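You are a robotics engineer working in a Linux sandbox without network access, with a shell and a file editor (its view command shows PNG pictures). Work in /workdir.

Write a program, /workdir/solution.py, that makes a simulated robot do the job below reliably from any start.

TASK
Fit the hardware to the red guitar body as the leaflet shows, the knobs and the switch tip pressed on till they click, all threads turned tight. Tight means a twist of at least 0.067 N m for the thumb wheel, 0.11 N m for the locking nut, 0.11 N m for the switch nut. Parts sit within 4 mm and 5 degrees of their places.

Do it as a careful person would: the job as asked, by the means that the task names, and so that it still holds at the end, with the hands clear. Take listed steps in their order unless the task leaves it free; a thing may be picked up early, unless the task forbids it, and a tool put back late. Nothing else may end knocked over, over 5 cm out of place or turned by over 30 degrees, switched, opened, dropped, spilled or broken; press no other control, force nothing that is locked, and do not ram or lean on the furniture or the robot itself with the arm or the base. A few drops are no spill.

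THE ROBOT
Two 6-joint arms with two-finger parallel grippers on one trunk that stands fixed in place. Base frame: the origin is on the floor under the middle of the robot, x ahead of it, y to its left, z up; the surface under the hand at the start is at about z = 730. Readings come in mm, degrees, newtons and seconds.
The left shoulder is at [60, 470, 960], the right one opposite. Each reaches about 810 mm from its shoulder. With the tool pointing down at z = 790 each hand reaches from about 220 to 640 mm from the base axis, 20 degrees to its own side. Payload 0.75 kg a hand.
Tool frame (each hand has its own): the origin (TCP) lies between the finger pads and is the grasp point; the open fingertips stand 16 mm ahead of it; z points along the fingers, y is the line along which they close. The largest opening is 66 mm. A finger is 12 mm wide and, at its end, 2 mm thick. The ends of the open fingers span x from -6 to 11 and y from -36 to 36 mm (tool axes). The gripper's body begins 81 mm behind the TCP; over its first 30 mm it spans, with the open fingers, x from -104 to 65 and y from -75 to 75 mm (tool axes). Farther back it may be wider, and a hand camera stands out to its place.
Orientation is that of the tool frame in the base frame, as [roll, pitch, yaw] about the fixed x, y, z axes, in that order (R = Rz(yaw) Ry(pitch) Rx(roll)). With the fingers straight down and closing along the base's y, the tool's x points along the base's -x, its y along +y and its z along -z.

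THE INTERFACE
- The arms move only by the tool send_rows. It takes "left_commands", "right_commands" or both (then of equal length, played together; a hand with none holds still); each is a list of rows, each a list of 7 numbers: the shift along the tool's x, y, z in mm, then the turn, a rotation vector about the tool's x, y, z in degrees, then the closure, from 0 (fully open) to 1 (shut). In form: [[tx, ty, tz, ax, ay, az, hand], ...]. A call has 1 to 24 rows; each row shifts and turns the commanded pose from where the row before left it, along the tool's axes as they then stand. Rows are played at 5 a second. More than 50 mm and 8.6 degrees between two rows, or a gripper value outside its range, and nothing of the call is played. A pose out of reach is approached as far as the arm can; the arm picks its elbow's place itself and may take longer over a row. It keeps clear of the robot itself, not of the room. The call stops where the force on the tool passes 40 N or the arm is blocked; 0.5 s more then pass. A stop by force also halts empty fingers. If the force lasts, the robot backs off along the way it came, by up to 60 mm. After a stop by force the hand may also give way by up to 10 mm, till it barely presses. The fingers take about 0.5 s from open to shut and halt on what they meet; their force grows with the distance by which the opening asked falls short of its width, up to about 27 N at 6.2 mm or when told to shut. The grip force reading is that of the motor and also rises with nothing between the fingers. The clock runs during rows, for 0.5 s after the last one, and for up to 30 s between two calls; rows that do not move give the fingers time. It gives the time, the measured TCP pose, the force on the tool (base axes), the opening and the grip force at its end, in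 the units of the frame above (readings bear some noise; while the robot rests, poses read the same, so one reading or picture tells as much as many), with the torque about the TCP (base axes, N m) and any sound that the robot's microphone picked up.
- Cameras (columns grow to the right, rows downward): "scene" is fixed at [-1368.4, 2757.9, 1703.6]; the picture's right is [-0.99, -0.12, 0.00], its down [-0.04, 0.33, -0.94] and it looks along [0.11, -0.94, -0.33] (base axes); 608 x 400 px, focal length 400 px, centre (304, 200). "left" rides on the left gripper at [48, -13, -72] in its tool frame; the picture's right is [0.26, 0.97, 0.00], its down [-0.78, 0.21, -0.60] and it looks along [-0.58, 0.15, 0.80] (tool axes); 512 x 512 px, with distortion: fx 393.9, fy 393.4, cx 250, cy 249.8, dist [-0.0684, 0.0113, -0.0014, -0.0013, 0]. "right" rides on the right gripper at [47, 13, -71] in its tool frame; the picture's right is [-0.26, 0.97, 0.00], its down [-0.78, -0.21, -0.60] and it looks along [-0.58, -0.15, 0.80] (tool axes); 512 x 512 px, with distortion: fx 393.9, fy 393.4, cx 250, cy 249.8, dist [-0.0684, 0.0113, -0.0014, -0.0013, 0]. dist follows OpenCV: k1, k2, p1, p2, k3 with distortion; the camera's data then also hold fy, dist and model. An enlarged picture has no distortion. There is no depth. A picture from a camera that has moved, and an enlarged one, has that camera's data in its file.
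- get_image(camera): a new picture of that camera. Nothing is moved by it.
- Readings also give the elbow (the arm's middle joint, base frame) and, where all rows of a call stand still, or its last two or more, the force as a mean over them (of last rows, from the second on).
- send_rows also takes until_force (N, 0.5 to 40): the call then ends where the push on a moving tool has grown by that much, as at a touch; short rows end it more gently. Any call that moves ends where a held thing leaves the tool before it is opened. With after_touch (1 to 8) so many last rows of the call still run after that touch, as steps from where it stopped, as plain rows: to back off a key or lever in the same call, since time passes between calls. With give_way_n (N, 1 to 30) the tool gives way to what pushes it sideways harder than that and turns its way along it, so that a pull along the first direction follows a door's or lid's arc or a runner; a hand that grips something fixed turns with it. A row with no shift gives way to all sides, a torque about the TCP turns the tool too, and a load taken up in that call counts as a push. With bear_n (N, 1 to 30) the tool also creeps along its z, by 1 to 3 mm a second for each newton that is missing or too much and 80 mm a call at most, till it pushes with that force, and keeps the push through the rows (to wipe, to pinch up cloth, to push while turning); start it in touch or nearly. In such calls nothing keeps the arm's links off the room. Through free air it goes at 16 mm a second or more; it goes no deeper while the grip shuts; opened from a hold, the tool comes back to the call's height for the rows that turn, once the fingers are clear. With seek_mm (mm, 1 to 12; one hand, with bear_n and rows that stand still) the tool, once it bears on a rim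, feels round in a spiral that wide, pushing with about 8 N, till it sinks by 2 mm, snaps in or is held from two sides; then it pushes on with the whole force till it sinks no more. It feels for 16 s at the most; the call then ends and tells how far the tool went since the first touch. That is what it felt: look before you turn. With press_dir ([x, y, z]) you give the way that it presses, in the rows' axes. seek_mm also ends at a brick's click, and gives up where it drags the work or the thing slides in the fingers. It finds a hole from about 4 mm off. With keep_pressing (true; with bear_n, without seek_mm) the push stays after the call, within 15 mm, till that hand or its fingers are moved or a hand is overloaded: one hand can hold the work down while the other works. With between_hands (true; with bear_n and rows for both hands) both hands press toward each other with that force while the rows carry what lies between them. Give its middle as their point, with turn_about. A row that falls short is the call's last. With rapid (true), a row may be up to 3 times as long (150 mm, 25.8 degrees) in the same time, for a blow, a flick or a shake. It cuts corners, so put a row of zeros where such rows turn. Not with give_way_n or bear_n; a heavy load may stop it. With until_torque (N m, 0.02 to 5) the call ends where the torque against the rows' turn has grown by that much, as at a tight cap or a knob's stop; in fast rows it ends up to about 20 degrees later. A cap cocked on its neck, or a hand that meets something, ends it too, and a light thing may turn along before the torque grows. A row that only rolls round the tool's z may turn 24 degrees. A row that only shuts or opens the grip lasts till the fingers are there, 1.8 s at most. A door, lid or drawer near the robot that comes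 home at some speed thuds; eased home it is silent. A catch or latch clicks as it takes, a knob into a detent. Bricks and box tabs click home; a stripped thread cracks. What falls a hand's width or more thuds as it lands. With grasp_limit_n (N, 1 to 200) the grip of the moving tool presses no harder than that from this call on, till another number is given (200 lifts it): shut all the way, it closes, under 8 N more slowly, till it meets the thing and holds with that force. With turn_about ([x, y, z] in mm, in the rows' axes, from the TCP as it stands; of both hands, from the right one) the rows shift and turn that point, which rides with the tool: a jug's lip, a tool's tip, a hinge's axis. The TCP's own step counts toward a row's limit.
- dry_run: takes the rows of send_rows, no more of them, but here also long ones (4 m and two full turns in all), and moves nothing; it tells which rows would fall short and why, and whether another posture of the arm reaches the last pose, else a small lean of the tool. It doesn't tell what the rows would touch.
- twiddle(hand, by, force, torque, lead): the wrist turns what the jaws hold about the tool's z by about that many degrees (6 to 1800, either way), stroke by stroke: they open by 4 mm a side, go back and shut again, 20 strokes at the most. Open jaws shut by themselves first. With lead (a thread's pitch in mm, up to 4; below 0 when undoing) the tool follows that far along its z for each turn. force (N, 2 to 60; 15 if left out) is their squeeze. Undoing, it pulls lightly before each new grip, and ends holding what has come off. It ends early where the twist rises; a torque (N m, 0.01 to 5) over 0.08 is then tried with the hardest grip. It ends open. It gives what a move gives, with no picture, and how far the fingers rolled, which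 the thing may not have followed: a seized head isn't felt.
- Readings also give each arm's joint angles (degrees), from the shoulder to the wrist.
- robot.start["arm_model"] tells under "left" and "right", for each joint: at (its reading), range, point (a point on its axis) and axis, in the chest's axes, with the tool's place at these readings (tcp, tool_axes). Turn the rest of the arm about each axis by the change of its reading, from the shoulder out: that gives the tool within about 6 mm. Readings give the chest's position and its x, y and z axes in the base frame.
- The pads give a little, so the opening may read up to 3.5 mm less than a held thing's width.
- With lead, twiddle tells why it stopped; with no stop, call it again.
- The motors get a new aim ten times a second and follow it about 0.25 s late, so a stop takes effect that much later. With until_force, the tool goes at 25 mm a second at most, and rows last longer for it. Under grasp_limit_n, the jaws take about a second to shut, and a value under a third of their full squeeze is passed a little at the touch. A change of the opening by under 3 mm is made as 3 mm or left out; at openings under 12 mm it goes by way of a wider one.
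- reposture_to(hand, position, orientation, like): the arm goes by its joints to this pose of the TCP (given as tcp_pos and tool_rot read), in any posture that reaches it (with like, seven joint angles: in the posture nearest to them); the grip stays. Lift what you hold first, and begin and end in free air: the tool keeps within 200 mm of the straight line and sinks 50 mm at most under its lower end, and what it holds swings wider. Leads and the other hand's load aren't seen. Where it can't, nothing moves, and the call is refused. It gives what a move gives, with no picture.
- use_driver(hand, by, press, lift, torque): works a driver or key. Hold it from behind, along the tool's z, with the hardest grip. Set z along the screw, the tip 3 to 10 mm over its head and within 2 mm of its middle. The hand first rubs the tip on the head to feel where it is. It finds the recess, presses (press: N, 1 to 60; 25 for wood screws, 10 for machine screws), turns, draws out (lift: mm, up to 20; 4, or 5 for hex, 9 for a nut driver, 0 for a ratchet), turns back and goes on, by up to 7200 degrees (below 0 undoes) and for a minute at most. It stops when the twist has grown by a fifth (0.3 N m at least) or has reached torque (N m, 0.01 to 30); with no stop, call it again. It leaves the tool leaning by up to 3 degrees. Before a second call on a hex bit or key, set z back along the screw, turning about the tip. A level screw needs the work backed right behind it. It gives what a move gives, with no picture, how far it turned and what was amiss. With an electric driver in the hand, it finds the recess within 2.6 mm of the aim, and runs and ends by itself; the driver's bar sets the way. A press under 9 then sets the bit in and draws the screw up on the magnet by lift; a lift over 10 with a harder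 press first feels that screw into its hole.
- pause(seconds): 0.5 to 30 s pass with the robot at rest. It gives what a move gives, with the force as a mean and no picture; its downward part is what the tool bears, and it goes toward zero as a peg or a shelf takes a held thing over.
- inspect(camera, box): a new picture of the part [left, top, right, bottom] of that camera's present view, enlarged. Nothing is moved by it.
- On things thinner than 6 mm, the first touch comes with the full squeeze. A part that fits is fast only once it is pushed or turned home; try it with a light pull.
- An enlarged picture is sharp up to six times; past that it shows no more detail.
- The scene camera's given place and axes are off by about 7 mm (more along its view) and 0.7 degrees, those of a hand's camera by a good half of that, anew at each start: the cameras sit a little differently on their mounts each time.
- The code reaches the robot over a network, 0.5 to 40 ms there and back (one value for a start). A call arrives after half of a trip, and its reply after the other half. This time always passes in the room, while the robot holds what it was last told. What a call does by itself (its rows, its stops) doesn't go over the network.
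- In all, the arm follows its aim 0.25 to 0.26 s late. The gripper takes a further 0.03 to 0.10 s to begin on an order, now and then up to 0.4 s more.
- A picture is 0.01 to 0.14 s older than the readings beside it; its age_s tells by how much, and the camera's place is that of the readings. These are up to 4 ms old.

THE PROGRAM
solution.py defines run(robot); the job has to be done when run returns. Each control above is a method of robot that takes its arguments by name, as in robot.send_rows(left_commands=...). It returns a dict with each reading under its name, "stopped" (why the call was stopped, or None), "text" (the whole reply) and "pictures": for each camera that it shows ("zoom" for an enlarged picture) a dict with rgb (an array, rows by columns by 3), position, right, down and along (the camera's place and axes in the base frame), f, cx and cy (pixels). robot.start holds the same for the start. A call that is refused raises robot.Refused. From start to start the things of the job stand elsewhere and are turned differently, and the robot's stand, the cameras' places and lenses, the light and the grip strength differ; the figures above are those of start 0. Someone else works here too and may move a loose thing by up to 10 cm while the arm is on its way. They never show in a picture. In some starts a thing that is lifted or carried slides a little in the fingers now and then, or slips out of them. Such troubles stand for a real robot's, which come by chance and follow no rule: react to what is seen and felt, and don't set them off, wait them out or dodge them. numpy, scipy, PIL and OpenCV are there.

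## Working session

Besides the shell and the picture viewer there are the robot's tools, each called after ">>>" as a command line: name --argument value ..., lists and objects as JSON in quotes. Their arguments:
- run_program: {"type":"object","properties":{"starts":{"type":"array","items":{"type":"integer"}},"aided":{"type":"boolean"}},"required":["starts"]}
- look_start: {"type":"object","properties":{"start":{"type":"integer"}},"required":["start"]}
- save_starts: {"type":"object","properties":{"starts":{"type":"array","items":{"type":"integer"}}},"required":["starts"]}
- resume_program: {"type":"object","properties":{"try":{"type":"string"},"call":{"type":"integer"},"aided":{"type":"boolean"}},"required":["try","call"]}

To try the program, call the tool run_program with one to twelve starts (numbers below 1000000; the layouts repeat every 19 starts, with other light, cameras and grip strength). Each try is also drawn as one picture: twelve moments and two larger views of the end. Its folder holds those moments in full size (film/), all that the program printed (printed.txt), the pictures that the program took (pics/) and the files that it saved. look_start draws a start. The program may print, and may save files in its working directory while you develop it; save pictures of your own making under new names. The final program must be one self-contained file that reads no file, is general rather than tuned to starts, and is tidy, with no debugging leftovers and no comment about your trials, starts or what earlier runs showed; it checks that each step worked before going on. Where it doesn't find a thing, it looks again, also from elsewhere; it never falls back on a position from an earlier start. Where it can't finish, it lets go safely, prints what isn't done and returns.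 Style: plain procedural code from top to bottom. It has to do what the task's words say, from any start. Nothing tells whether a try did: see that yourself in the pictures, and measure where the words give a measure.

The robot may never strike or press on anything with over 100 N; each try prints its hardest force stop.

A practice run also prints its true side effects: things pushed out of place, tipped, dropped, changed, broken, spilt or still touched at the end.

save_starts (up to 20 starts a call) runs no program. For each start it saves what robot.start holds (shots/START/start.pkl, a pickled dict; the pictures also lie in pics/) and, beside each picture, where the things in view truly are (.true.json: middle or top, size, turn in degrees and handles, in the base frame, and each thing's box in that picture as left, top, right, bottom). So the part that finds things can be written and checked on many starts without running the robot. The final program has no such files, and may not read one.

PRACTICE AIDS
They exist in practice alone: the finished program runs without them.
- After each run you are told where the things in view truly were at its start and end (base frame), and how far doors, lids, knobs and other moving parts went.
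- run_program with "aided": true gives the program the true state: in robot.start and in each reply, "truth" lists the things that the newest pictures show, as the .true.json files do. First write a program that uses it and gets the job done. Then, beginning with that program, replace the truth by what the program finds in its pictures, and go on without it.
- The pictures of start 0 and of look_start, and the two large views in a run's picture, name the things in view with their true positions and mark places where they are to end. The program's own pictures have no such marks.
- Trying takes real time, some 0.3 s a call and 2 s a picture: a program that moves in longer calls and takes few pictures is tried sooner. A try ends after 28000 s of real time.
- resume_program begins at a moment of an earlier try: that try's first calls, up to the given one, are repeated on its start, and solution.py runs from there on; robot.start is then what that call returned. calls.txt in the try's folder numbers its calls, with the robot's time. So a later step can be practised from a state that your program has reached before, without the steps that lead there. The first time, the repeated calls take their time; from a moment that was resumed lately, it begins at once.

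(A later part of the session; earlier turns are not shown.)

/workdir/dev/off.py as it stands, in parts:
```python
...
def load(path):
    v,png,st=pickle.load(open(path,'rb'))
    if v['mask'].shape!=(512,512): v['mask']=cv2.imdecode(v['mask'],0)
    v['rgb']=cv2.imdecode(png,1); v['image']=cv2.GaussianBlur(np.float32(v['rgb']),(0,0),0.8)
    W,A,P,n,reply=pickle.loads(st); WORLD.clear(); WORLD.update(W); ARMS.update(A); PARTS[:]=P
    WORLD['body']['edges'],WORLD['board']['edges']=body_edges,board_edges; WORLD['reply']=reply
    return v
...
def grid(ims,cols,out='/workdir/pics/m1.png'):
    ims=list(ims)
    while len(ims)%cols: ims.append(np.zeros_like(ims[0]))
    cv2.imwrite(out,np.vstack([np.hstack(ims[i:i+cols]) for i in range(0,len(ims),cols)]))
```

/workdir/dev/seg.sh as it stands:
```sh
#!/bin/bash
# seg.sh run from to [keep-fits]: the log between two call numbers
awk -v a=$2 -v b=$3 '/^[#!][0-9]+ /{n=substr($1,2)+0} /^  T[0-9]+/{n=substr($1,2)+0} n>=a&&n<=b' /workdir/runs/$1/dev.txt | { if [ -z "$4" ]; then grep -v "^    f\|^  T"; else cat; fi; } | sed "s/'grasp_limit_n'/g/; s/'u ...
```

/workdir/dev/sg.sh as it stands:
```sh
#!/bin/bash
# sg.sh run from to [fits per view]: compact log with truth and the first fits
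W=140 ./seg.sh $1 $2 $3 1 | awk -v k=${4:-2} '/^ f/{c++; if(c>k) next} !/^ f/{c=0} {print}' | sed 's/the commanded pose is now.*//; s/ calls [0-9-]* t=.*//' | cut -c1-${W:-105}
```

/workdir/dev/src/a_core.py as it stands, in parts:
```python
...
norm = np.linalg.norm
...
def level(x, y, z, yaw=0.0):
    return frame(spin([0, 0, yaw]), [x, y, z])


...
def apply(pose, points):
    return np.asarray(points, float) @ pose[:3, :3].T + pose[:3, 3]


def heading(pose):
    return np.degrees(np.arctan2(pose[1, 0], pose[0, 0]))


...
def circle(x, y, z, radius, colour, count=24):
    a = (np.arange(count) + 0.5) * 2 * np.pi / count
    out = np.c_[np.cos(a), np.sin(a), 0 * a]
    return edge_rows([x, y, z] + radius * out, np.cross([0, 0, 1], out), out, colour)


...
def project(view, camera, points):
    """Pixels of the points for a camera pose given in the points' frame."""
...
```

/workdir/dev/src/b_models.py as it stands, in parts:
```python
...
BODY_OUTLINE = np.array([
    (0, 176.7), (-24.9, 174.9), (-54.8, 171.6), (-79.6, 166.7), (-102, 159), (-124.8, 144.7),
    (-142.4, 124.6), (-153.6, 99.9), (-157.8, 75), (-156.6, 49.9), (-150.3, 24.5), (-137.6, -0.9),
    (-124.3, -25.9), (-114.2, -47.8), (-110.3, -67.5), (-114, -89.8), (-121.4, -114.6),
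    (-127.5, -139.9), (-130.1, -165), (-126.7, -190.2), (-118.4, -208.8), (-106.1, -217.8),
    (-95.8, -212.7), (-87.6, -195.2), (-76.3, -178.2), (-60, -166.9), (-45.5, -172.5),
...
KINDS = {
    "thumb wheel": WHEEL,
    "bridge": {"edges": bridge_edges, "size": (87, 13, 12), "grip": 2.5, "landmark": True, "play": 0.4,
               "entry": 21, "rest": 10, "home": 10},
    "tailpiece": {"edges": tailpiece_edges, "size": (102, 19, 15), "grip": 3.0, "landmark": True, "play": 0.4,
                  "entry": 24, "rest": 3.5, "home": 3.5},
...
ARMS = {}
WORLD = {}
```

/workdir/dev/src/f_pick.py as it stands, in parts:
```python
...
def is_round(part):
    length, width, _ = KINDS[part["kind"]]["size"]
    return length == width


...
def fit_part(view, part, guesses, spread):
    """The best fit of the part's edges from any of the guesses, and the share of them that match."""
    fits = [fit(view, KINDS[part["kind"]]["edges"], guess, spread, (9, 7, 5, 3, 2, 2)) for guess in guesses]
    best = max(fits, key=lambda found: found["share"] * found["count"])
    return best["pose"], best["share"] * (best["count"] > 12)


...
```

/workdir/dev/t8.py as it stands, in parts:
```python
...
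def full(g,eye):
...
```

View /workdir/pics/m1.png

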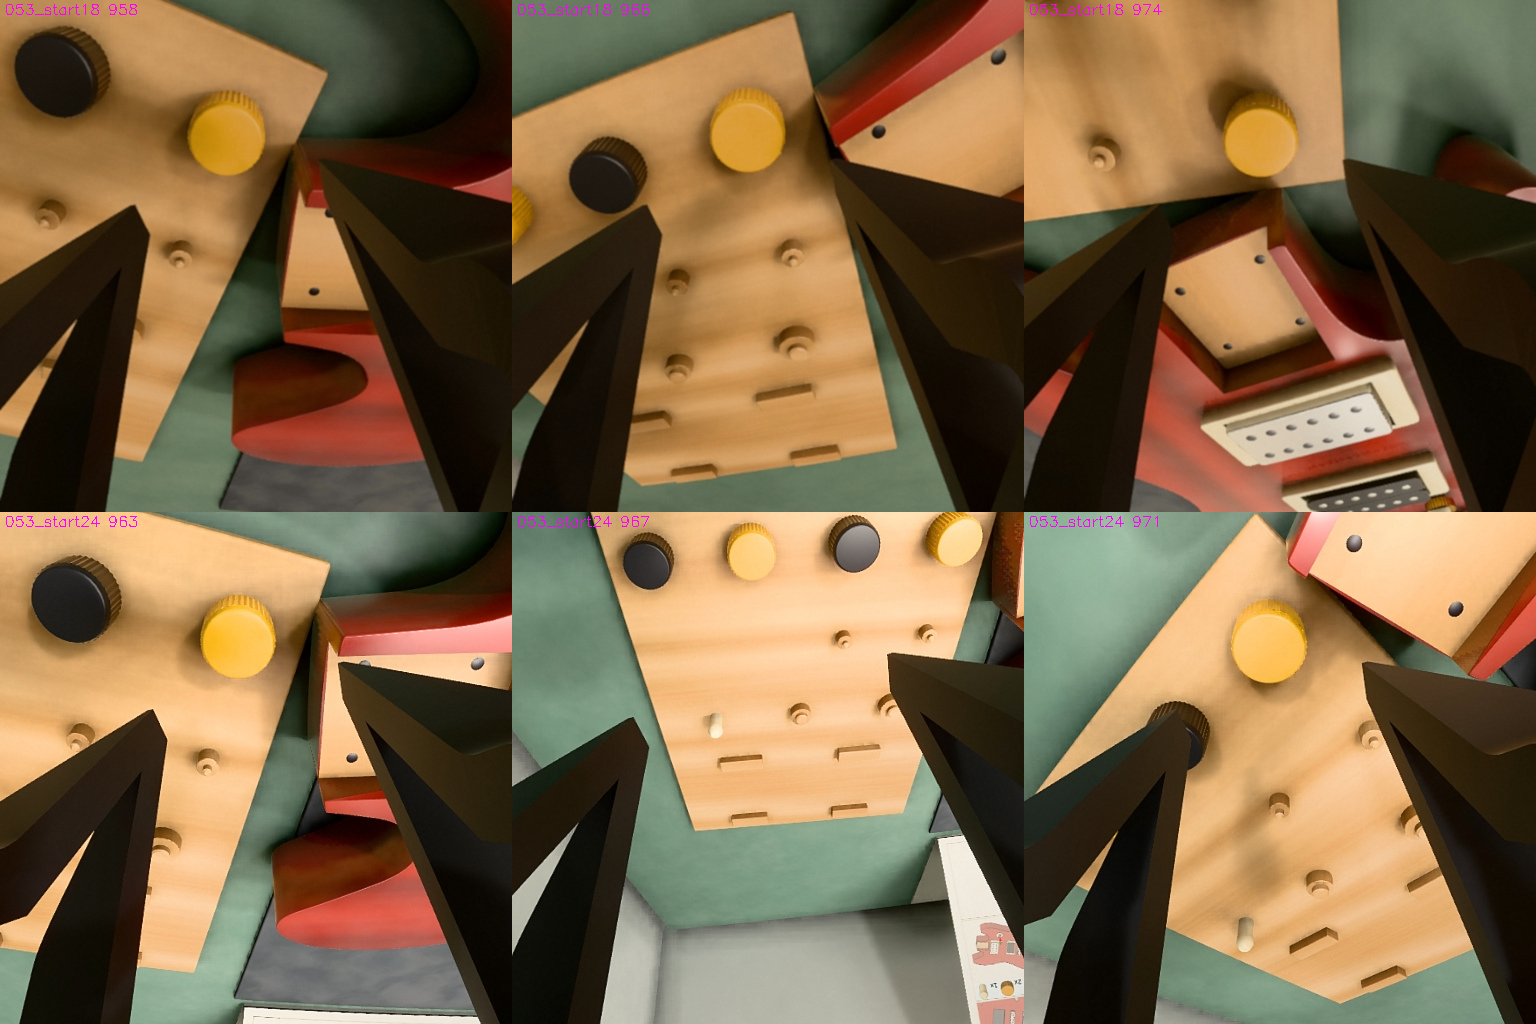

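```bash
cd /workdir/dev; cat > o20.py <<'EOF'
from off import *
ims=[]
for run,n in (('053_start18',958),('053_start18',974),('053_start24',963)):
    v=load('../runs/%s/v%04d.pkl'%(run,n)); im=np.ascontiguousarray(v['rgb'][:,:,::-1]); B=WORLD['body']['pose']
    for z,col in ((0,(0,255,0)),(-44,(255,0,0))):
        P=apply(B,np.c_[BODY_OUTLINE,np.full(len(BODY_OUTLINE),z)])[18:40]
        u=project(v,v['camera'],P)
        cv2.polylines(im,[np.int32(u)],False,col,1)
    for x in (-40,-30,0,30,40):
        for y in (-210,-220,-230,-240):
            u=project(v,v['camera'],apply(B,[[x,y,0]]))[0]; cv2.circle(im,tuple(np.int32(u)),2,(255,0,255),-1)
    ims.append(im); print(B[:3,3],heading(B),WORLD['board']['pose'][:3,3],heading(WORLD['board']['pose']))
grid(ims,3)
EOF
python3 o20.py; for s in 18 26 24; do grep -m3 "survey board\|find_again\|draw_body" -A1 ../runs/053_start$s/dev.txt | grep -v "^--" | head -2; grep "^!" ../runs/053_start$s/dev.txt | grep -v "head pan" | head -1 | cut -c1-200; done
```

```text
[355.69 -54.28 779.44] 8.627066834593288 [ 465.4  -415.79  737.38] -9.170467535398606
[360.38 -51.49 778.6 ] 7.995575547136393 [ 464.81 -416.07  738.27] -9.194006677034972
[356.68 -50.36 777.9 ] 12.75619935321257 [ 506.87 -399.9   739.56] -3.400127882909382
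= survey board board -> True calls 14-24 t=36 cpu 3.4
       [ 467.9  -424.02  739.35] -13.4 [ 0.12 -0.09] 1
!52 100s   r [461.7, -51.3, 792.5] F[2.5, 2.3, 0.3] Mz-0.01 o0.0/19.1 stopped in row 3 (right hand): the arm was blocked (hand on something outside); the commanded pose is now the measured one 
= survey board board -> True calls 14-24 t=35 cpu 3.4
       [ 561.73 -438.93  739.19] 8.6 [ 0.06 -0.12] 1
!56 108s   r [445.4, -41.2, 793.1] F[4.8, 7.4, 0.6] Mz-0.02 o0.0/25.7 stopped in row 3 (right hand): the arm was blocked (hand on something outside); the commanded pose is now the measured one 
= survey board board -> True calls 14-24 t=35 cpu 3.4
       [ 509.43 -395.98  739.06] -4.6 [-0.01  0.05] 1
!675 1063s   r [346.1, 22.4, 876.4] F[-0.8, -1.8, -0.2] Mz-0.02 o0.0/23.3 stopped in row 4 (right hand): the held thing left the tool; the commanded pose is now the measured one 
```

View /workdir/pics/m1.png

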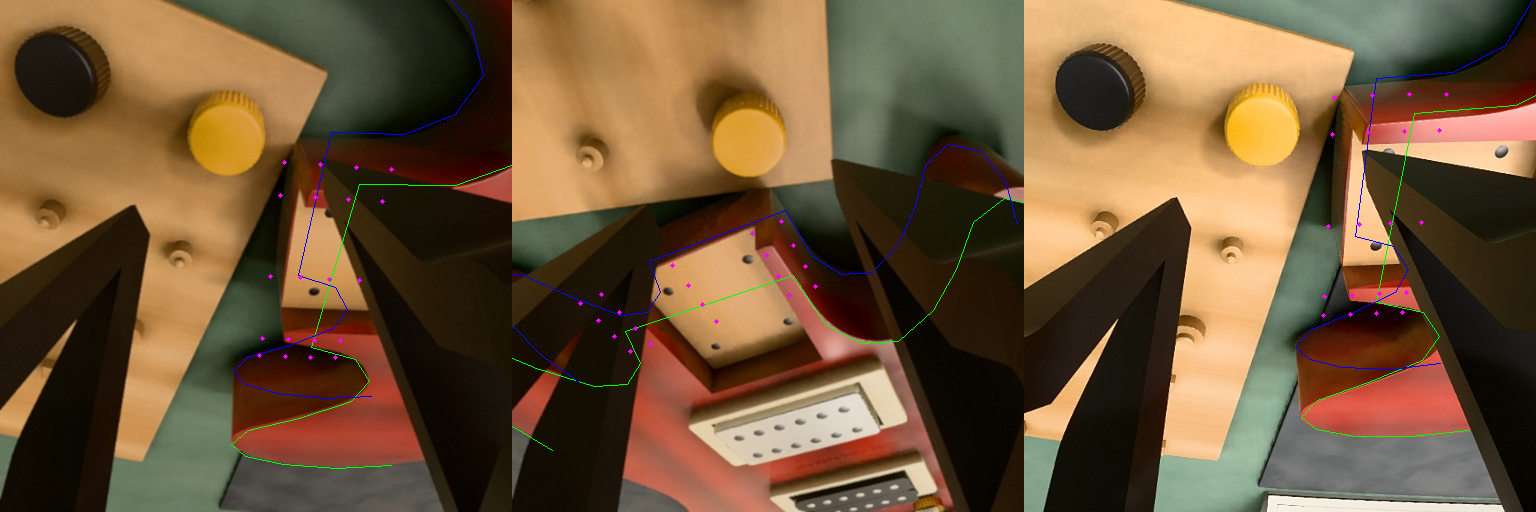

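```bash
cd /workdir/dev; ./sg.sh 053_start23 1196 1275 1 | grep -v "^#.*o1[01]\.[0-9]/2\|^ f.*board" | cut -c1-100 | head -90; cat o18.py
```

```text
#1196 1861s r [493.8 -502.1 763.2] F[2.0 0.7 2.9] o33.2/0.2 
#1197 1864s r [495.0 -500.7 762.6] F[2.4 0.3 3.4] o33.2/0.1 
 settle 0.9 True 4 [ 0.02 0.11 -0.04 -0.24 0.61 0.29] [ 495. -501. 762.] 436
 T1198 [492.0 -501.0 749.0] y-114.0 t0 |
 f1198 tip 44 0.84 [ 0. 0.01 -0. 0.08 -0. 0. ] [ 492.06 -501.26 739.31] -4.2
#1199 1864s r [495.9 -500.7 762.3] F[3.7 0.0 1.2] o33.2/0.0 
#1200 1865s {g: 200} r [495.9 -501.0 762.3] F[0.3 0.7 3.2] o9.6/24.4 
#1201 1867s r [494.4 -501.9 794.2] F[0.0 0.8 -4.6] o9.6/24.8 
 T1202 [491.0 -502.0 781.0] y-114.0 t1 |
 f1202 tip 21 0.90 [-0.07 0.34 0. 0.17 -0.19 -0. ] [ 490.67 -502.05 771.31] -4.2
 in tool [ 3.95 -0.19 21.99] [ -0.43 0.14 -57.3 ]
= pick right switch tip -> True
#1203 1872s r [309.4 -180.6 894.0] F[1.1 0.5 3.5] o9.6/25.0 
 T1204 [308.0 -183.0 881.0] y-60.0 t3 |
 f1204 tip 21 0.95 [-0.05 0.24 0. 0.02 -0.05 -0. ] [ 308.69 -183.42 871.33] 49.8
 in tool [ 3.93 -0.24 21.99] [ -0.67 0.19 -57.3 ]
 f1204 body 202 0.84 [ 0.02 -0.09 0.01 -0.3 0.29 0.57] [359.42 -51.77 778.65] 13.6
#1205 1874s r [306.2 -176.5 857.4] F[0.7 1.6 3.0] o9.6/25.3 
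 T1206 [305.0 -178.0 844.0] y-60.0 t2 |
 f1206 tip 21 0.90 [-0.05 0.22 0. -0.02 0.04 -0. ] [ 305.03 -179.1 834.63] 50.1
 in tool [ 3.95 -0.2 21.99] [ -0.89 0.25 -57.29]
 f1206 body 176 0.82 [-0.09 0.06 0.01 -0.51 -0.54 0.58] [359.05 -52.42 778.65] 13.6
#1207 1876s r [305.9 -176.9 836.8] F[-0.1 -1.0 2.2] o9.6/25.1 
#1208 1879s r [305.0 -177.0 832.2] F[-0.4 0.2 3.3] o9.6/25.0 
#1209 1881s r [305.3 -176.8 833.4] F[1.0 0.3 2.9] o9.6/25.2 
#1210 1883s r [305.2 -176.5 831.8] F[-0.3 -0.8 2.1] o9.6/25.3 
#1211 1885s r [306.5 -176.1 832.4] F[-0.3 0.9 2.9] o9.6/24.9 
#1212 1887s r [306.3 -176.4 832.0] F[0.3 1.4 3.5] o9.6/24.9 
 settle 0.6 True 5 [-0.01 -0.07 -0.02 -0.54 0.16 0.51] [ 307. -177. 832.] 384
 over [ 0.37 0.47 31.49] [-0.05 -0.05 57.3 ]
#1213 1888s r [305.6 -177.3 830.1] F[1.3 2.2 3.2] o9.6/25.2 
#1214 1889s r [305.7 -177.3 828.1] F[0.9 1.3 2.8] o9.6/25.1 
#1215 1890s r [305.8 -176.9 825.8] F[-0.3 0.9 3.9] o9.6/24.8 
#1216 1891s r [306.2 -176.7 824.4] F[-0.8 -0.6 7.0] o9.6/24.8 
#1217 1892s r [306.3 -176.5 822.5] F[-1.8 -0.6 8.6] o9.6/25.3 
#1218 1893s r [306.5 -176.5 820.7] F[-1.7 -1.2 12.8] o9.6/25.3 
 down [ 0.35 0.45 20.14] [-0.21 -0.17 57.3 ]
 T1219 [305.0 -179.0 808.0] y-60.0 t1 |
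 f1219 tip 21 0.57 [-0.01 2.77 0. -0.75 0.27 -0. ] [ 304.58 -179.43 797.81] 49.9
 in tool [ 8.84 0.23 23.08] [-25.67 0.12 -51.23]
#1220 1895s r [306.5 -177.4 845.2] F[-0.2 0.1 -4.7] o9.6/24.7 
#1221 1898s r [301.9 -182.0 862.3] F[0.5 0.6 4.0] o9.6/25.1 
 T1222 [304.0 -179.0 849.0] y-59.0 t25 |
 f1222 tip 32 0.22 [-0. 5.38 -0. -2.02 0.48 0. ] [ 302.39 -180.28 836.89] 49.9
 in tool [ 4.27 -0.27 24.78] [-19.79 0.15 -53.77]
 f1222 body 293 0.93 [-0.02 -0.08 -0.05 0.32 0.18 0.63] [359.31 -52.17 778.71] 13.6
#1223 1900s r [301.3 -183.8 840.2] F[0.4 1.8 4.1] o9.6/25.5 
#1224 1902s r [300.7 -183.3 834.4] F[0.1 1.2 3.4] o9.6/24.9 
 settle 0.6 True 1 [ 0.03 -0.1 0.15 0.27 0.14 0.43] [ 301. -183. 834.] 309
 over [-0.14 0.08 31.51] [-0.06 -0.08 57.3 ]
#1225 1903s r [300.8 -182.8 831.6] F[0.7 0.7 3.2] o9.6/24.5 
#1226 1904s r [300.3 -183.6 828.9] F[0.9 1.0 2.6] o9.6/24.6 
#1227 1905s r [300.7 -183.3 827.0] F[-0.8 -0.4 3.7] o9.6/24.4 
#1228 1906s r [301.5 -183.0 825.4] F[0.5 0.2 4.4] o9.6/25.3 
#1229 1907s r [302.0 -182.3 824.1] F[-3.4 -3.2 11.8] o9.6/25.0 
 down [ 1.21 0.89 21.16] [-0.3 -0.26 57.3 ]
 T1230 [303.0 -181.0 810.0] y-59.0 t18 |
 f1230 tip 25 0.68 [ -0.01 -12.17 -0. 0.51 0.03 -0. ] [ 306.41 -177.74 798.59] 49.9
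 in tool [ 3.8 -0.24 24.95] [ -8.01 0.2 -56.74]
= seat right switch tip -> True
#1231 1908s r [301.9 -182.3 824.0] F[0.5 1.3 13.2] o9.6/24.6 
#1232 1908s r [301.7 -182.5 824.0] F[-0.2 0.4 6.5] o9.6/25.0 
#1233 1909s r [301.7 -182.5 823.9] F[2.7 3.3 12.8] o9.6/24.6 
#1234 1910s r [301.7 -182.6 823.7] F[0.9 1.2 22.2] o9.6/25.1 
#1235 1911s r [301.8 -182.4 823.2] F[-0.4 2.0 20.4] o9.6/25.4 
#1236 1912s r [301.8 -182.5 823.2] F[-0.2 -0.4 22.1] o9.6/24.7 
#1238 1913s r [301.3 -183.4 819.6] F[1.5 -0.2 17.9] o9.2/25.1 
#1239 1914s r [301.2 -183.2 819.6] F[0.5 0.4 -3.3] o9.0/24.5 
#1240 1915s {g: 200} r [300.8 -182.9 819.6] F[1.6 3.0 -1.1] o23.2/0.1 
#1241 1917s r [301.7 -181.8 863.6] F[-1.3 -0.7 -5.9] o23.2/0.1 
#1242 1920s r [308.6 -178.5 849.1] F[0.6 0.8 4.0] o0.0/19.0 
#1243 1922s r [306.9 -177.2 838.8] F[1.5 1.4 3.1] o0.0/19.0 
 settle 0.8 True 1 [ 0.14 0.13 0.18 -0.3 -0.69 0.4 ] [ 307. -177. 838.] 391
#1244 1923s r [304.8 -179.5 834.9] F[0.6 1.0 3.3] o0.0/19.3 
#1245 1924s r [303.7 -181.3 830.2] F[0.1 0.6 1.8] o0.0/19.6 
#1246 1924s r [299.6 -186.1 824.1] F[1.3 1.0 3.5] o0.0/19.0 
#1247 1925s r [299.6 -186.3 824.0] F[2.0 1.4 -1.1] o0.0/19.6 
#1248 1927s r [297.9 -188.1 863.5] F[-0.2 -0.7 -5.3] o0.0/18.2 
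= press_from_above right switch tip -> None
#1249 1929s r [306.6 -175.1 848.4] F[0.3 1.0 3.1] o0.0/19.0 
#1250 1931s r [307.0 -174.8 839.3] F[0.2 1.1 4.1] o0.0/18.9 
#1251 1933s r [305.8 -178.2 840.7] F[0.6 1.5 3.8] o0.0/18.4 
#1252 1936s r [305.1 -177.2 837.9] F[1.1 1.7 3.0] o0.0/19.3 
#1253 1938s r [305.7 -177.6 838.9] F[0.8 1.0 2.5] o0.0/18.9 
 settle 0.8 True 4 [-0.06 0.12 0.08 0.78 -0.02 0.3 ] [ 307. -177. 838.] 391
#1254 1938s r [304.2 -179.4 835.4] F[1.8 1.6 3.4] o0.0/18.7 
#1255 1939s r [301.9 -181.9 830.7] F[-0.6 -0.3 1.9] o0.0/19.3 
#1256 1940s r [299.8 -184.8 826.4] F[1.6 1.4 2.5] o0.0/19.3 
#1257 1941s r [297.4 -187.6 820.7] F[0.1 0.8 2.8] o0.0/18.6 
#1258 1941s r [297.4 -187.6 820.6] F[1.3 2.1 -0.5] o0.0/18.7 
from off import *
import sys
ims=[]
for a in sys.argv[1:]:
    run,ns=a.split(':')
    for n in ns.split(','):
        v=load('../runs/%s/v%04d.pkl'%(run,int(n)))
        u=project(v,v['camera'],apply(WORLD['body']['pose'],[*SWITCH,28])).astype(int); u=np.clip(u,64,448)
        im=cv2.resize(v['rgb'][u[1]-64:u[1]+64,u[0]-64:u[0]+64,::-1],None,fx=3,fy=3,interpolation=cv2.INTER_CUBIC); cv2.putText(im,'%s %s'%(run,n),(4,14),0,.5,(255,0,255),1); ims.append(im)
grid(ims,min(4,len(ims)))
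```

```bash
cd /workdir/dev; ./sg.sh 053_start23 1259 1275 2 | cut -c1-100 | head -30; python3 o18.py 053_start23:1206,1219,1222,1230,1262,1266 053_start35:1127,1130
```

```text
#1259 1944s r [296.9 -187.8 861.0] F[-0.7 -0.2 -4.9] o0.0/19.3 
= press_from_above right switch tip -> None
= fasten right switch tip -> False
#1260 1946s r [307.2 -177.8 872.6] F[1.0 0.7 3.2] o33.0/0.1 
 T1261 [314.0 -164.0 786.0] y-3.0 t131 |
 f1261 tip 47 0.62 [-0. -0. 0. -2.39 0.43 -0. ] [ 303.26 -180.85 798.89] 49.9
 f1261 tip 46 0.28 [ 0. -0. 0. 2.18 -0.36 0. ] [ 311.36 -164.71 798.89] 49.9
#1262 1948s r [304.1 -178.9 829.5] F[1.3 0.9 3.1] o33.0/0.0 
 settle 3.0 True 1 [ 0.04 -0.08 -0.19 0.48 0.35 -0.28] [ 305. -179. 828.] 387
 T1263 [314.0 -164.0 786.0] y-3.0 t131 |
 f1263 tip 44 0.50 [ 0.01 -0. -0. -1.43 0.28 -0. ] [ 302.12 -181.77 798.89] 49.9
 f1263 tip 44 0.52 [ 0. -0. -0. -0.14 0.05 -3.7 ] [ 303.14 -180.93 795.19] 49.9
#1264 1950s r [304.1 -180.7 873.6] F[-1.0 0.3 -6.0] o33.0/0.0 
= pick right switch tip -> False
#1265 1953s r [253.1 -240.8 981.2] F[0.2 0.1 4.1] o66.0/0.2 
 T1266 [314.0 -164.0 786.0] y-3.0 t131 |
 f1266 tip 45 0.62 [ 0.02 0.03 -0. -2.24 -1.94 -1.31] [ 303.43 -181.71 797.54] 13.6
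 f1266 tip 0 0.00 [ 0. 0. 0. 0. -0. 0.] [ 492.25 -501.29 739.31] -23.7
#1267 1957s r [249.7 -215.7 931.6] F[0.1 1.0 3.1] o66.0/0.1 
 T1268
 f1268 tip 46 0.33 [-0.02 0.01 0. -0.45 -0.14 0.01] [ 304.72 -179.54 798.89] 13.6
 f1268 tip 0 0.00 [ 0. 0. 0. 0. -0. 0.] [ 492.25 -501.29 739.31] -23.7
#1269 1962s r [277.8 -238.4 981.7] F[0.3 1.2 2.8] o66.0/0.1 
 T1270 [314.0 -164.0 786.0] y-3.0 t131 |
 f1270 tip 48 0.33 [-0.01 0. 0. -0.89 -0.45 -0.11] [ 304.37 -179.95 798.76] 13.6
 f1270 tip 0 0.00 [ 0. 0. 0. 0. -0. 0.] [ 492.25 -501.29 739.31] -23.7
#1271 1966s r [326.7 -182.1 979.4] F[0.5 0.9 3.5] o66.0/0.1 
 T1272 [314.0 -164.0 786.0] y-3.0 t131 |
 f1272 tip 57 0.63 [ 0.06 -0.03 0. -0.1 -0.97 -1.79] [ 305.3 -180.26 797.1 ] 13.6
 f1272 tip 0 0.00 [ 0. 0. 0. 0. -0. 0.] [ 492.25 -501.29 739.31] -23.7Traceback (most recent call last):
  File "/workdir/dev/o18.py", line 7, in <module>
    v=load('../runs/%s/v%04d.pkl'%(run,int(n)))
  File "/workdir/dev/off.py", line 7, in load
    v,png,st=pickle.load(open(path,'rb'))
                         ~~~~^^^^^^^^^^^
FileNotFoundError: [Errno 2] No such file or directory: '../runs/053_start23/v1262.pkl'
```

View /workdir/pics/m1.png

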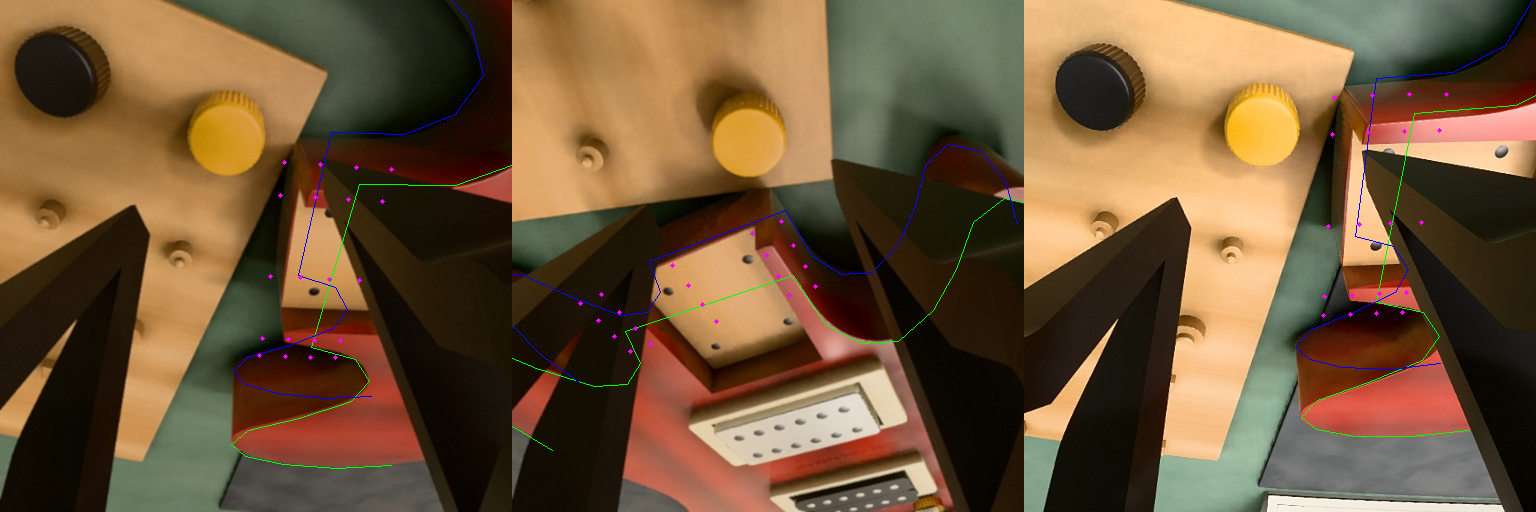

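```bash
cd /workdir/dev; ./sg.sh 053_start19 308 338 0 | cut -c1-130 | head -48; ./sg.sh 053_start26 322 331 3; ./sg.sh 053_start35 704 711 3; ./sg.sh 053_start24 970 980 2
```

```text
#308 517s r [361.6 -57.6 851.4] F[0.7 0.7 -5.5] o24.8/0.1 
= fasten right bridge -> True
#309 521s r [342.0 -75.7 879.7] F[0.3 0.9 3.8] o65.8/0.0 
 T310 [355.0 -54.0 794.0] y-81.0 t1 |
= in_place right bridge -> True
= install bridge -> True
== checkpoint i3 310
#311 525s r [285.6 -356.7 931.2] F[0.3 0.9 3.1] o65.8/0.0 
#312 529s l [511.7 333.2 895.7] F[1.0 0.2 3.1] o66.0/0.0 
 T313 [742.0 251.0 737.0] y-118.0 t0 |
= find_part tailpiece -> True
#314 533s l [726.5 257.6 789.0] F[19.4 -5.2 -4.4] o40.9/0.0 
 T315 [742.0 251.0 737.0] y-118.0 t0 |
!316 534s l [733.3 256.8 781.1] F[-18.1 4.7 2.6] o40.9/0.1 {'left hand out of reach approached as far as 
 settle 3.0 False 1 [ -0.23 0.3 -0.11 -19.73 1.42 -20.9 ] [734. 263. 758.] 594
#317 536s l [733.6 258.6 817.3] F[14.9 -4.5 -4.5] o40.9/0.1 
= pick left tailpiece -> False
#318 540s l [597.8 299.1 878.2] F[0.6 -0.6 2.6] o66.0/0.2 
 T319 [742.0 251.0 737.0] y-118.0 t0 |
= find_part tailpiece -> True
#320 544s l [725.0 258.8 789.6] F[15.8 -3.4 -4.4] o40.9/0.1 
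 T321 [742.0 251.0 737.0] y-118.0 t0 |
#322 546s l [734.5 255.2 777.7] F[4.3 -1.6 2.4] o40.9/0.0 
!323 547s l [730.5 256.2 764.3] F[3.0 -1.8 2.6] o40.9/0.0 {'left hand out of reach approached as far as t
 settle 3.0 False 2 [-0.13 -0.71 0.29 -8.53 -0.08 -7.59] [733. 263. 758.] 593
#324 549s l [728.1 256.6 795.8] F[21.0 -5.9 -5.1] o40.9/0.0 
= pick left tailpiece -> False
#325 553s l [596.4 300.5 878.3] F[1.7 0.6 3.1] o66.0/0.1 
 T326 [742.0 251.0 737.0] y-118.0 t0 |
= find_part tailpiece -> True
#327 557s l [725.1 257.2 789.3] F[20.9 -5.3 -4.5] o40.9/0.1 
 T328 [742.0 251.0 737.0] y-118.0 t0 |
#329 559s l [730.5 255.7 768.9] F[2.6 -0.8 0.1] o40.9/0.0 
!330 560s l [728.6 259.3 760.9] F[-17.1 5.2 3.2] o40.9/0.1 {'left hand out of reach approached as far as 
 settle 3.0 False 2 [ 0.33 0.12 0.04 -4.26 2.02 -6.44] [733. 263. 758.] 593
#331 562s l [727.6 261.3 795.4] F[11.7 -3.8 -4.4] o40.9/0.1 
= pick left tailpiece -> False
#332 566s l [596.4 296.9 879.1] F[1.3 -0.6 2.6] o66.0/0.0 
 T333 [742.0 251.0 737.0] y-118.0 t0 |
= find_part tailpiece -> True
#334 570s l [724.4 260.8 794.7] F[17.0 -3.6 -3.5] o40.9/0.1 
 T335 [742.0 251.0 737.0] y-118.0 t0 |
#336 572s l [724.1 260.5 760.9] F[11.5 -3.3 -1.3] o40.9/0.1 
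#337 574s l [722.9 259.5 755.3] F[12.8 -3.4 -1.8] o40.9/0.0 
 settle 3.0 True 2 [ 0.27 0.12 -0.1 -0.69 -0.31 0.27] [727. 266. 760.] 589
 T338 [742.0 251.0 737.0] y-118.0 t0 |
#322 535s r [357.7 -51.3 853.0] F[0.5 0.6 -5.1] o24.8/0.1 
= fasten right bridge -> True
#323 538s r [339.1 -65.5 883.1] F[0.1 1.6 2.7] o66.0/0.1 
 T324 [359.0 -49.0 795.0] y-74.0 t1 |
 f0324 body 163 0.89 [ 0.02 0.03 0.06 -0.04 -0.14 -0.01] [360.03 -52.54 778.81] 15.8
 f0324 bridge 100 0.97 [-0.62 -1.2 -0.28 0.51 0.22 -1.57] [360.32 -52.22 787.25] 15.5
 f0324 bridge 100 0.97 [-0. 0. -0.2 -0.08 0.15 -0.01] [359.75 -52.45 788.8 ] 15.6
= in_place right bridge -> True
= install bridge -> True
== checkpoint i3 324
#325 542s r [288.8 -344.2 931.7] F[0.9 0.4 4.2] o66.0/0.0 
#326 546s l [509.2 340.9 898.0] F[0.6 -0.6 3.2] o66.0/0.0 
 T327 [715.0 299.0 737.0] y-101.0 t0 |
 f0327 tailpiece 0 0.00 [-0. -0. -0. 0. -0. 0.] [347.49 -8.28 782.3 ] 15.8
 f0327 tailpiece 116 0.97 [-0. -0.42 0.77 0.72 -0.56 -0.29] [720.08 293.3 729.71] -11.2
 f0327 tailpiece 116 0.72 [ 0. -1.69 0.88 3.1 0.22 0.29] [710.58 295.07 730.29] -11.1
= find_part tailpiece -> True
#328 550s l [709.1 296.9 796.2] F[13.5 -4.0 -1.8] o41.0/0.2 
 T329 [729.0 377.0 737.0] y-101.0 t0 |
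 f0329 tailpiece 77 0.00 [0. 0. 0. 0. 0. 0.] [720.08 293.3 729.71] -11.2
 f0329 tailpiece 77 0.00 [ 0. 0. -0. -0. 0. 0.] [718.69 306.83 729.71] -15.2
 f0329 tailpiece 107 0.00 [0. 0. 0. 0. 0. 0.] [734.98 301.56 729.71] -17.2
#330 553s l [708.2 296.9 832.5] F[4.9 -0.9 -4.7] o41.0/0.1 
= pick left tailpiece -> False
#331 556s l [561.5 340.1 881.4] F[-0.7 0.7 2.3] o66.0/0.1 
 T704 [370.0 -95.0 777.0] y-80.0 t1 |
 f0704 body 253 0.84 [-0.08 0.05 0.11 0.08 -0.18 0.16] [356.99 -50.8 778.06] 10.2
 f0704 open_pickup 125 1.00 [-0.39 -0.1 -0.05 0.8 0.09 0.07] [365.79 -93.89 764.32] 10.2
 f0704 open_pickup 129 1.00 [-0.01 -0.01 -0. 0.8 0.27 0. ] [365.76 -93.72 764.25] 10.2
= in_place right open-coil pickup -> True
= install open-coil pickup -> True
== checkpoint i7 704
!705 1121s r [301.6 -353.7 931.3] F[0.4 0.4 3.4] o66.0/0.2 {'head pan tilt': [0.9 41.5]}
!706 1124s l [371.8 328.7 933.6] F[0.1 0.2 3.3] o66.0/0.0 {'head pan tilt': [0.9 41.5]}
 T707 [374.0 339.0 742.0] y-90.0 t0 |
 f0707 covered_pickup 0 0.00 [ 0. -0. 0. 0. -0. 0.] [ 381.33 -184.66 764.62] 10.2
 f0707 covered_pickup 152 0.95 [ 0.01 0.46 0.11 -0.4 -0.15 -1.56] [367.6 340.35 728.44] 0.1
 f0707 covered_pickup 156 0.77 [ 0.01 -0.05 0.19 -0.48 -0.14 -1.18] [378.02 340.36 728.82] 0.2
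= find_part covered pickup -> True
!708 1128s l [376.8 334.7 811.4] F[0.9 -0.8 3.1] o60.1/0.1 {'head pan tilt': [0.9 41.5]}
 T709 [295.0 388.0 742.0] y-95.0 t0 |
 f0709 covered_pickup 156 0.00 [ 0. 0. -0. 0. 0. 0.] [367.6 340.35 728.44] 0.1
 f0709 covered_pickup 156 0.03 [ 0. -0. -2.75 -0.95 0. -0. ] [361.63 351.34 728.44] -2.6
 f0709 covered_pickup 156 0.00 [ 0. 0. -0. 0. 0. 0.] [381.58 350.38 728.44] 0.1
!710 1130s l [375.9 334.3 856.6] F[1.9 -0.6 -4.5] o60.1/0.1 {'head pan tilt': [0.9 41.5]}
= pick left covered pickup -> False
!711 1134s l [300.2 369.9 932.7] F[0.3 1.0 2.0] o66.0/0.0 {'head pan tilt': [0.9 41.5]}
#970 1506s r [397.9 -310.4 808.9] F[1.0 1.2 4.1] o48.0/0.1 
 T971 [393.0 -310.0 747.0] y-93.0 t0 |
 f0971 knob 126 0.98 [0. 0. 0. 0.19 0.74 0. ] [ 392.09 -309.84 739.05] -34.3
 f0971 knob 126 0.98 [ 0. 0. 0. -0.8 -0.26 0. ] [ 392.09 -309.84 739.05] -34.3
#972 1508s r [397.0 -310.9 765.1] F[1.6 0.8 3.5] o48.0/0.0 
 settle 3.0 True 1 [-0.19 -0.04 0.16 0.18 0.26 0.29] [ 395. -312. 766.] 370
 T973 [393.0 -310.0 747.0] y-93.0 t0 | [387.0 -422.0 747.0] y-93.0 t0 |
 f0973 knob 126 0.96 [ 0.01 0.01 -0. -0.25 -0.08 0. ] [ 391.83 -309.76 739.05] -34.3
 f0973 knob 126 0.98 [ 0. 0. -0. -0.39 -0.05 0.24] [ 391.74 -309.66 739.29] -34.3
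#974 1511s r [399.6 -312.1 760.8] F[3.1 -0.3 5.5] o48.0/0.0 
#975 1513s r [397.7 -313.5 758.8] F[3.3 0.4 5.0] o47.7/0.0 
#976 1515s r [398.6 -313.8 757.4] F[3.4 -2.4 6.9] o47.7/0.1 
#977 1517s r [399.3 -311.3 761.6] F[2.5 -3.7 13.3] o47.4/0.0 
 settle 0.9 False 4 [-0.59 -0.26 -0.04 -2.22 1.31 -3.25] [ 394. -311. 759.] 370
#978 1520s r [393.8 -306.2 805.3] F[0.9 -0.6 -4.0] o48.0/0.1 
= pick right volume knob -> False
#979 1524s r [322.5 -343.1 943.4] F[0.9 0.2 3.7] o66.0/0.0 
 T980 [393.0 -310.0 747.0] y-93.0 t0 | [387.0 -422.0 747.0] y-93.0 t0 |
 f0980 knob 0 0.00 [ 0. 0. -0. 0. 0. 0.] [266.77 -55.99 779.93] 11.9
 f0980 knob 126 0.29 [ 0.01 -0.02 -0. -1.84 -2.27 -0.37] [ 392.65 -305.16 738.7 ] -4.7
= find_part volume knob -> True
```

```bash
cd /workdir/dev; cat > t26.py <<'EOF'
from off import *
import sys,re
# every check of a held part: first fit, loose fit, and the truth
rows=[]
for d in sorted(glob.glob('../runs/050*')+glob.glob('../runs/053*')):
    L=open(d+'/dev.txt').read().split('\n'); ns=[]; n=None
    for l in L:
        m=re.match(r'  T(\d+)',l)
        if m: n=int(m.group(1))
        if re.match(r'\s+in tool',l) and n not in ns: ns.append(n)
    for n in ns:
        try: v=load(d+'/v%04d.pkl'%n)
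        except Exception as e: continue
        part=ARMS[v['hand']]['holds']
        if not part: continue
        T=[t for t in v['truth'] if t['name'].endswith(part['kind'])]
        guess=v['tool']@part['in_tool']
        if not T: continue
        t=min(T,key=lambda t:norm(np.array(t['centre'])-guess[:3,3]))
        swivel = KINDS[part["kind"]].get("swivel", 0.5 if is_round(part) else 3)
        loose = [0.3, 2 * swivel, 0.1, 4, 1, 3]
        p0,s0 = fit_part(v, part, [guess], [0.3, swivel, 0.1 if is_round(part) else 1, 3, 1, 0.1])
        p1,s1 = fit_part(v, part, [guess @ level(x, 0, z) for x in (0, -4, 4) for z in (0, -4, 4)], loose) if s0<0.8 else (p0,s0)
        h=KINDS[part['kind']]['size'][2]/2
        f=lambda p:(apply(p,[0,0,h])-t['centre'],np.degrees(np.arccos(p[2,2])))
        rows.append((d[8:],n,part['kind'],s0,s1,f(guess),f(p0),f(p1),t.get('tilt')))
pickle.dump(rows,open('hold.pkl','wb'))
EOF
time python3 t26.py; python3 - <<'EOF'
import pickle,numpy as np
np.set_printoptions(precision=1,suppress=True)
R=pickle.load(open('/workdir/dev/hold.pkl','rb')); print(len(R))
for k in sorted(set(r[2] for r in R)):
    s=np.array([r[3] for r in R if r[2]==k]); print('%-18s n %d share pct 5/25/50: %.2f %.2f %.2f  <0.6: %d'%(k,len(s),*np.percentile(s,[5,25,50]),(s<0.6).sum()))
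EOF
```

```text
1823
bridge             n 162 share pct 5/25/50: 0.76 0.84 0.89  <0.6: 2
covered pickup     n 122 share pct 5/25/50: 0.85 0.90 0.92  <0.6: 1
locking nut        n 372 share pct 5/25/50: 0.82 0.91 1.00  <0.6: 3
open-coil pickup   n 155 share pct 5/25/50: 0.23 0.94 0.97  <0.6: 19
pickup ring        n 174 share pct 5/25/50: 0.55 0.63 0.76  <0.6: 34
switch nut         n 64 share pct 5/25/50: 0.55 0.65 0.81  <0.6: 9
switch tip         n 86 share pct 5/25/50: 0.56 0.81 0.91  <0.6: 6
switch washer      n 64 share pct 5/25/50: 0.44 0.63 0.79  <0.6: 13
tailpiece          n 180 share pct 5/25/50: 0.52 0.81 0.88  <0.6: 15
thumb wheel        n 169 share pct 5/25/50: 0.85 0.93 0.98  <0.6: 0
tone knob          n 133 share pct 5/25/50: 0.78 0.89 0.92  <0.6: 1
volume knob        n 142 share pct 5/25/50: 0.82 0.90 0.94  <0.6: 0
real	1m5.023s
user	1m4.132s
sys	0m0.464s
```

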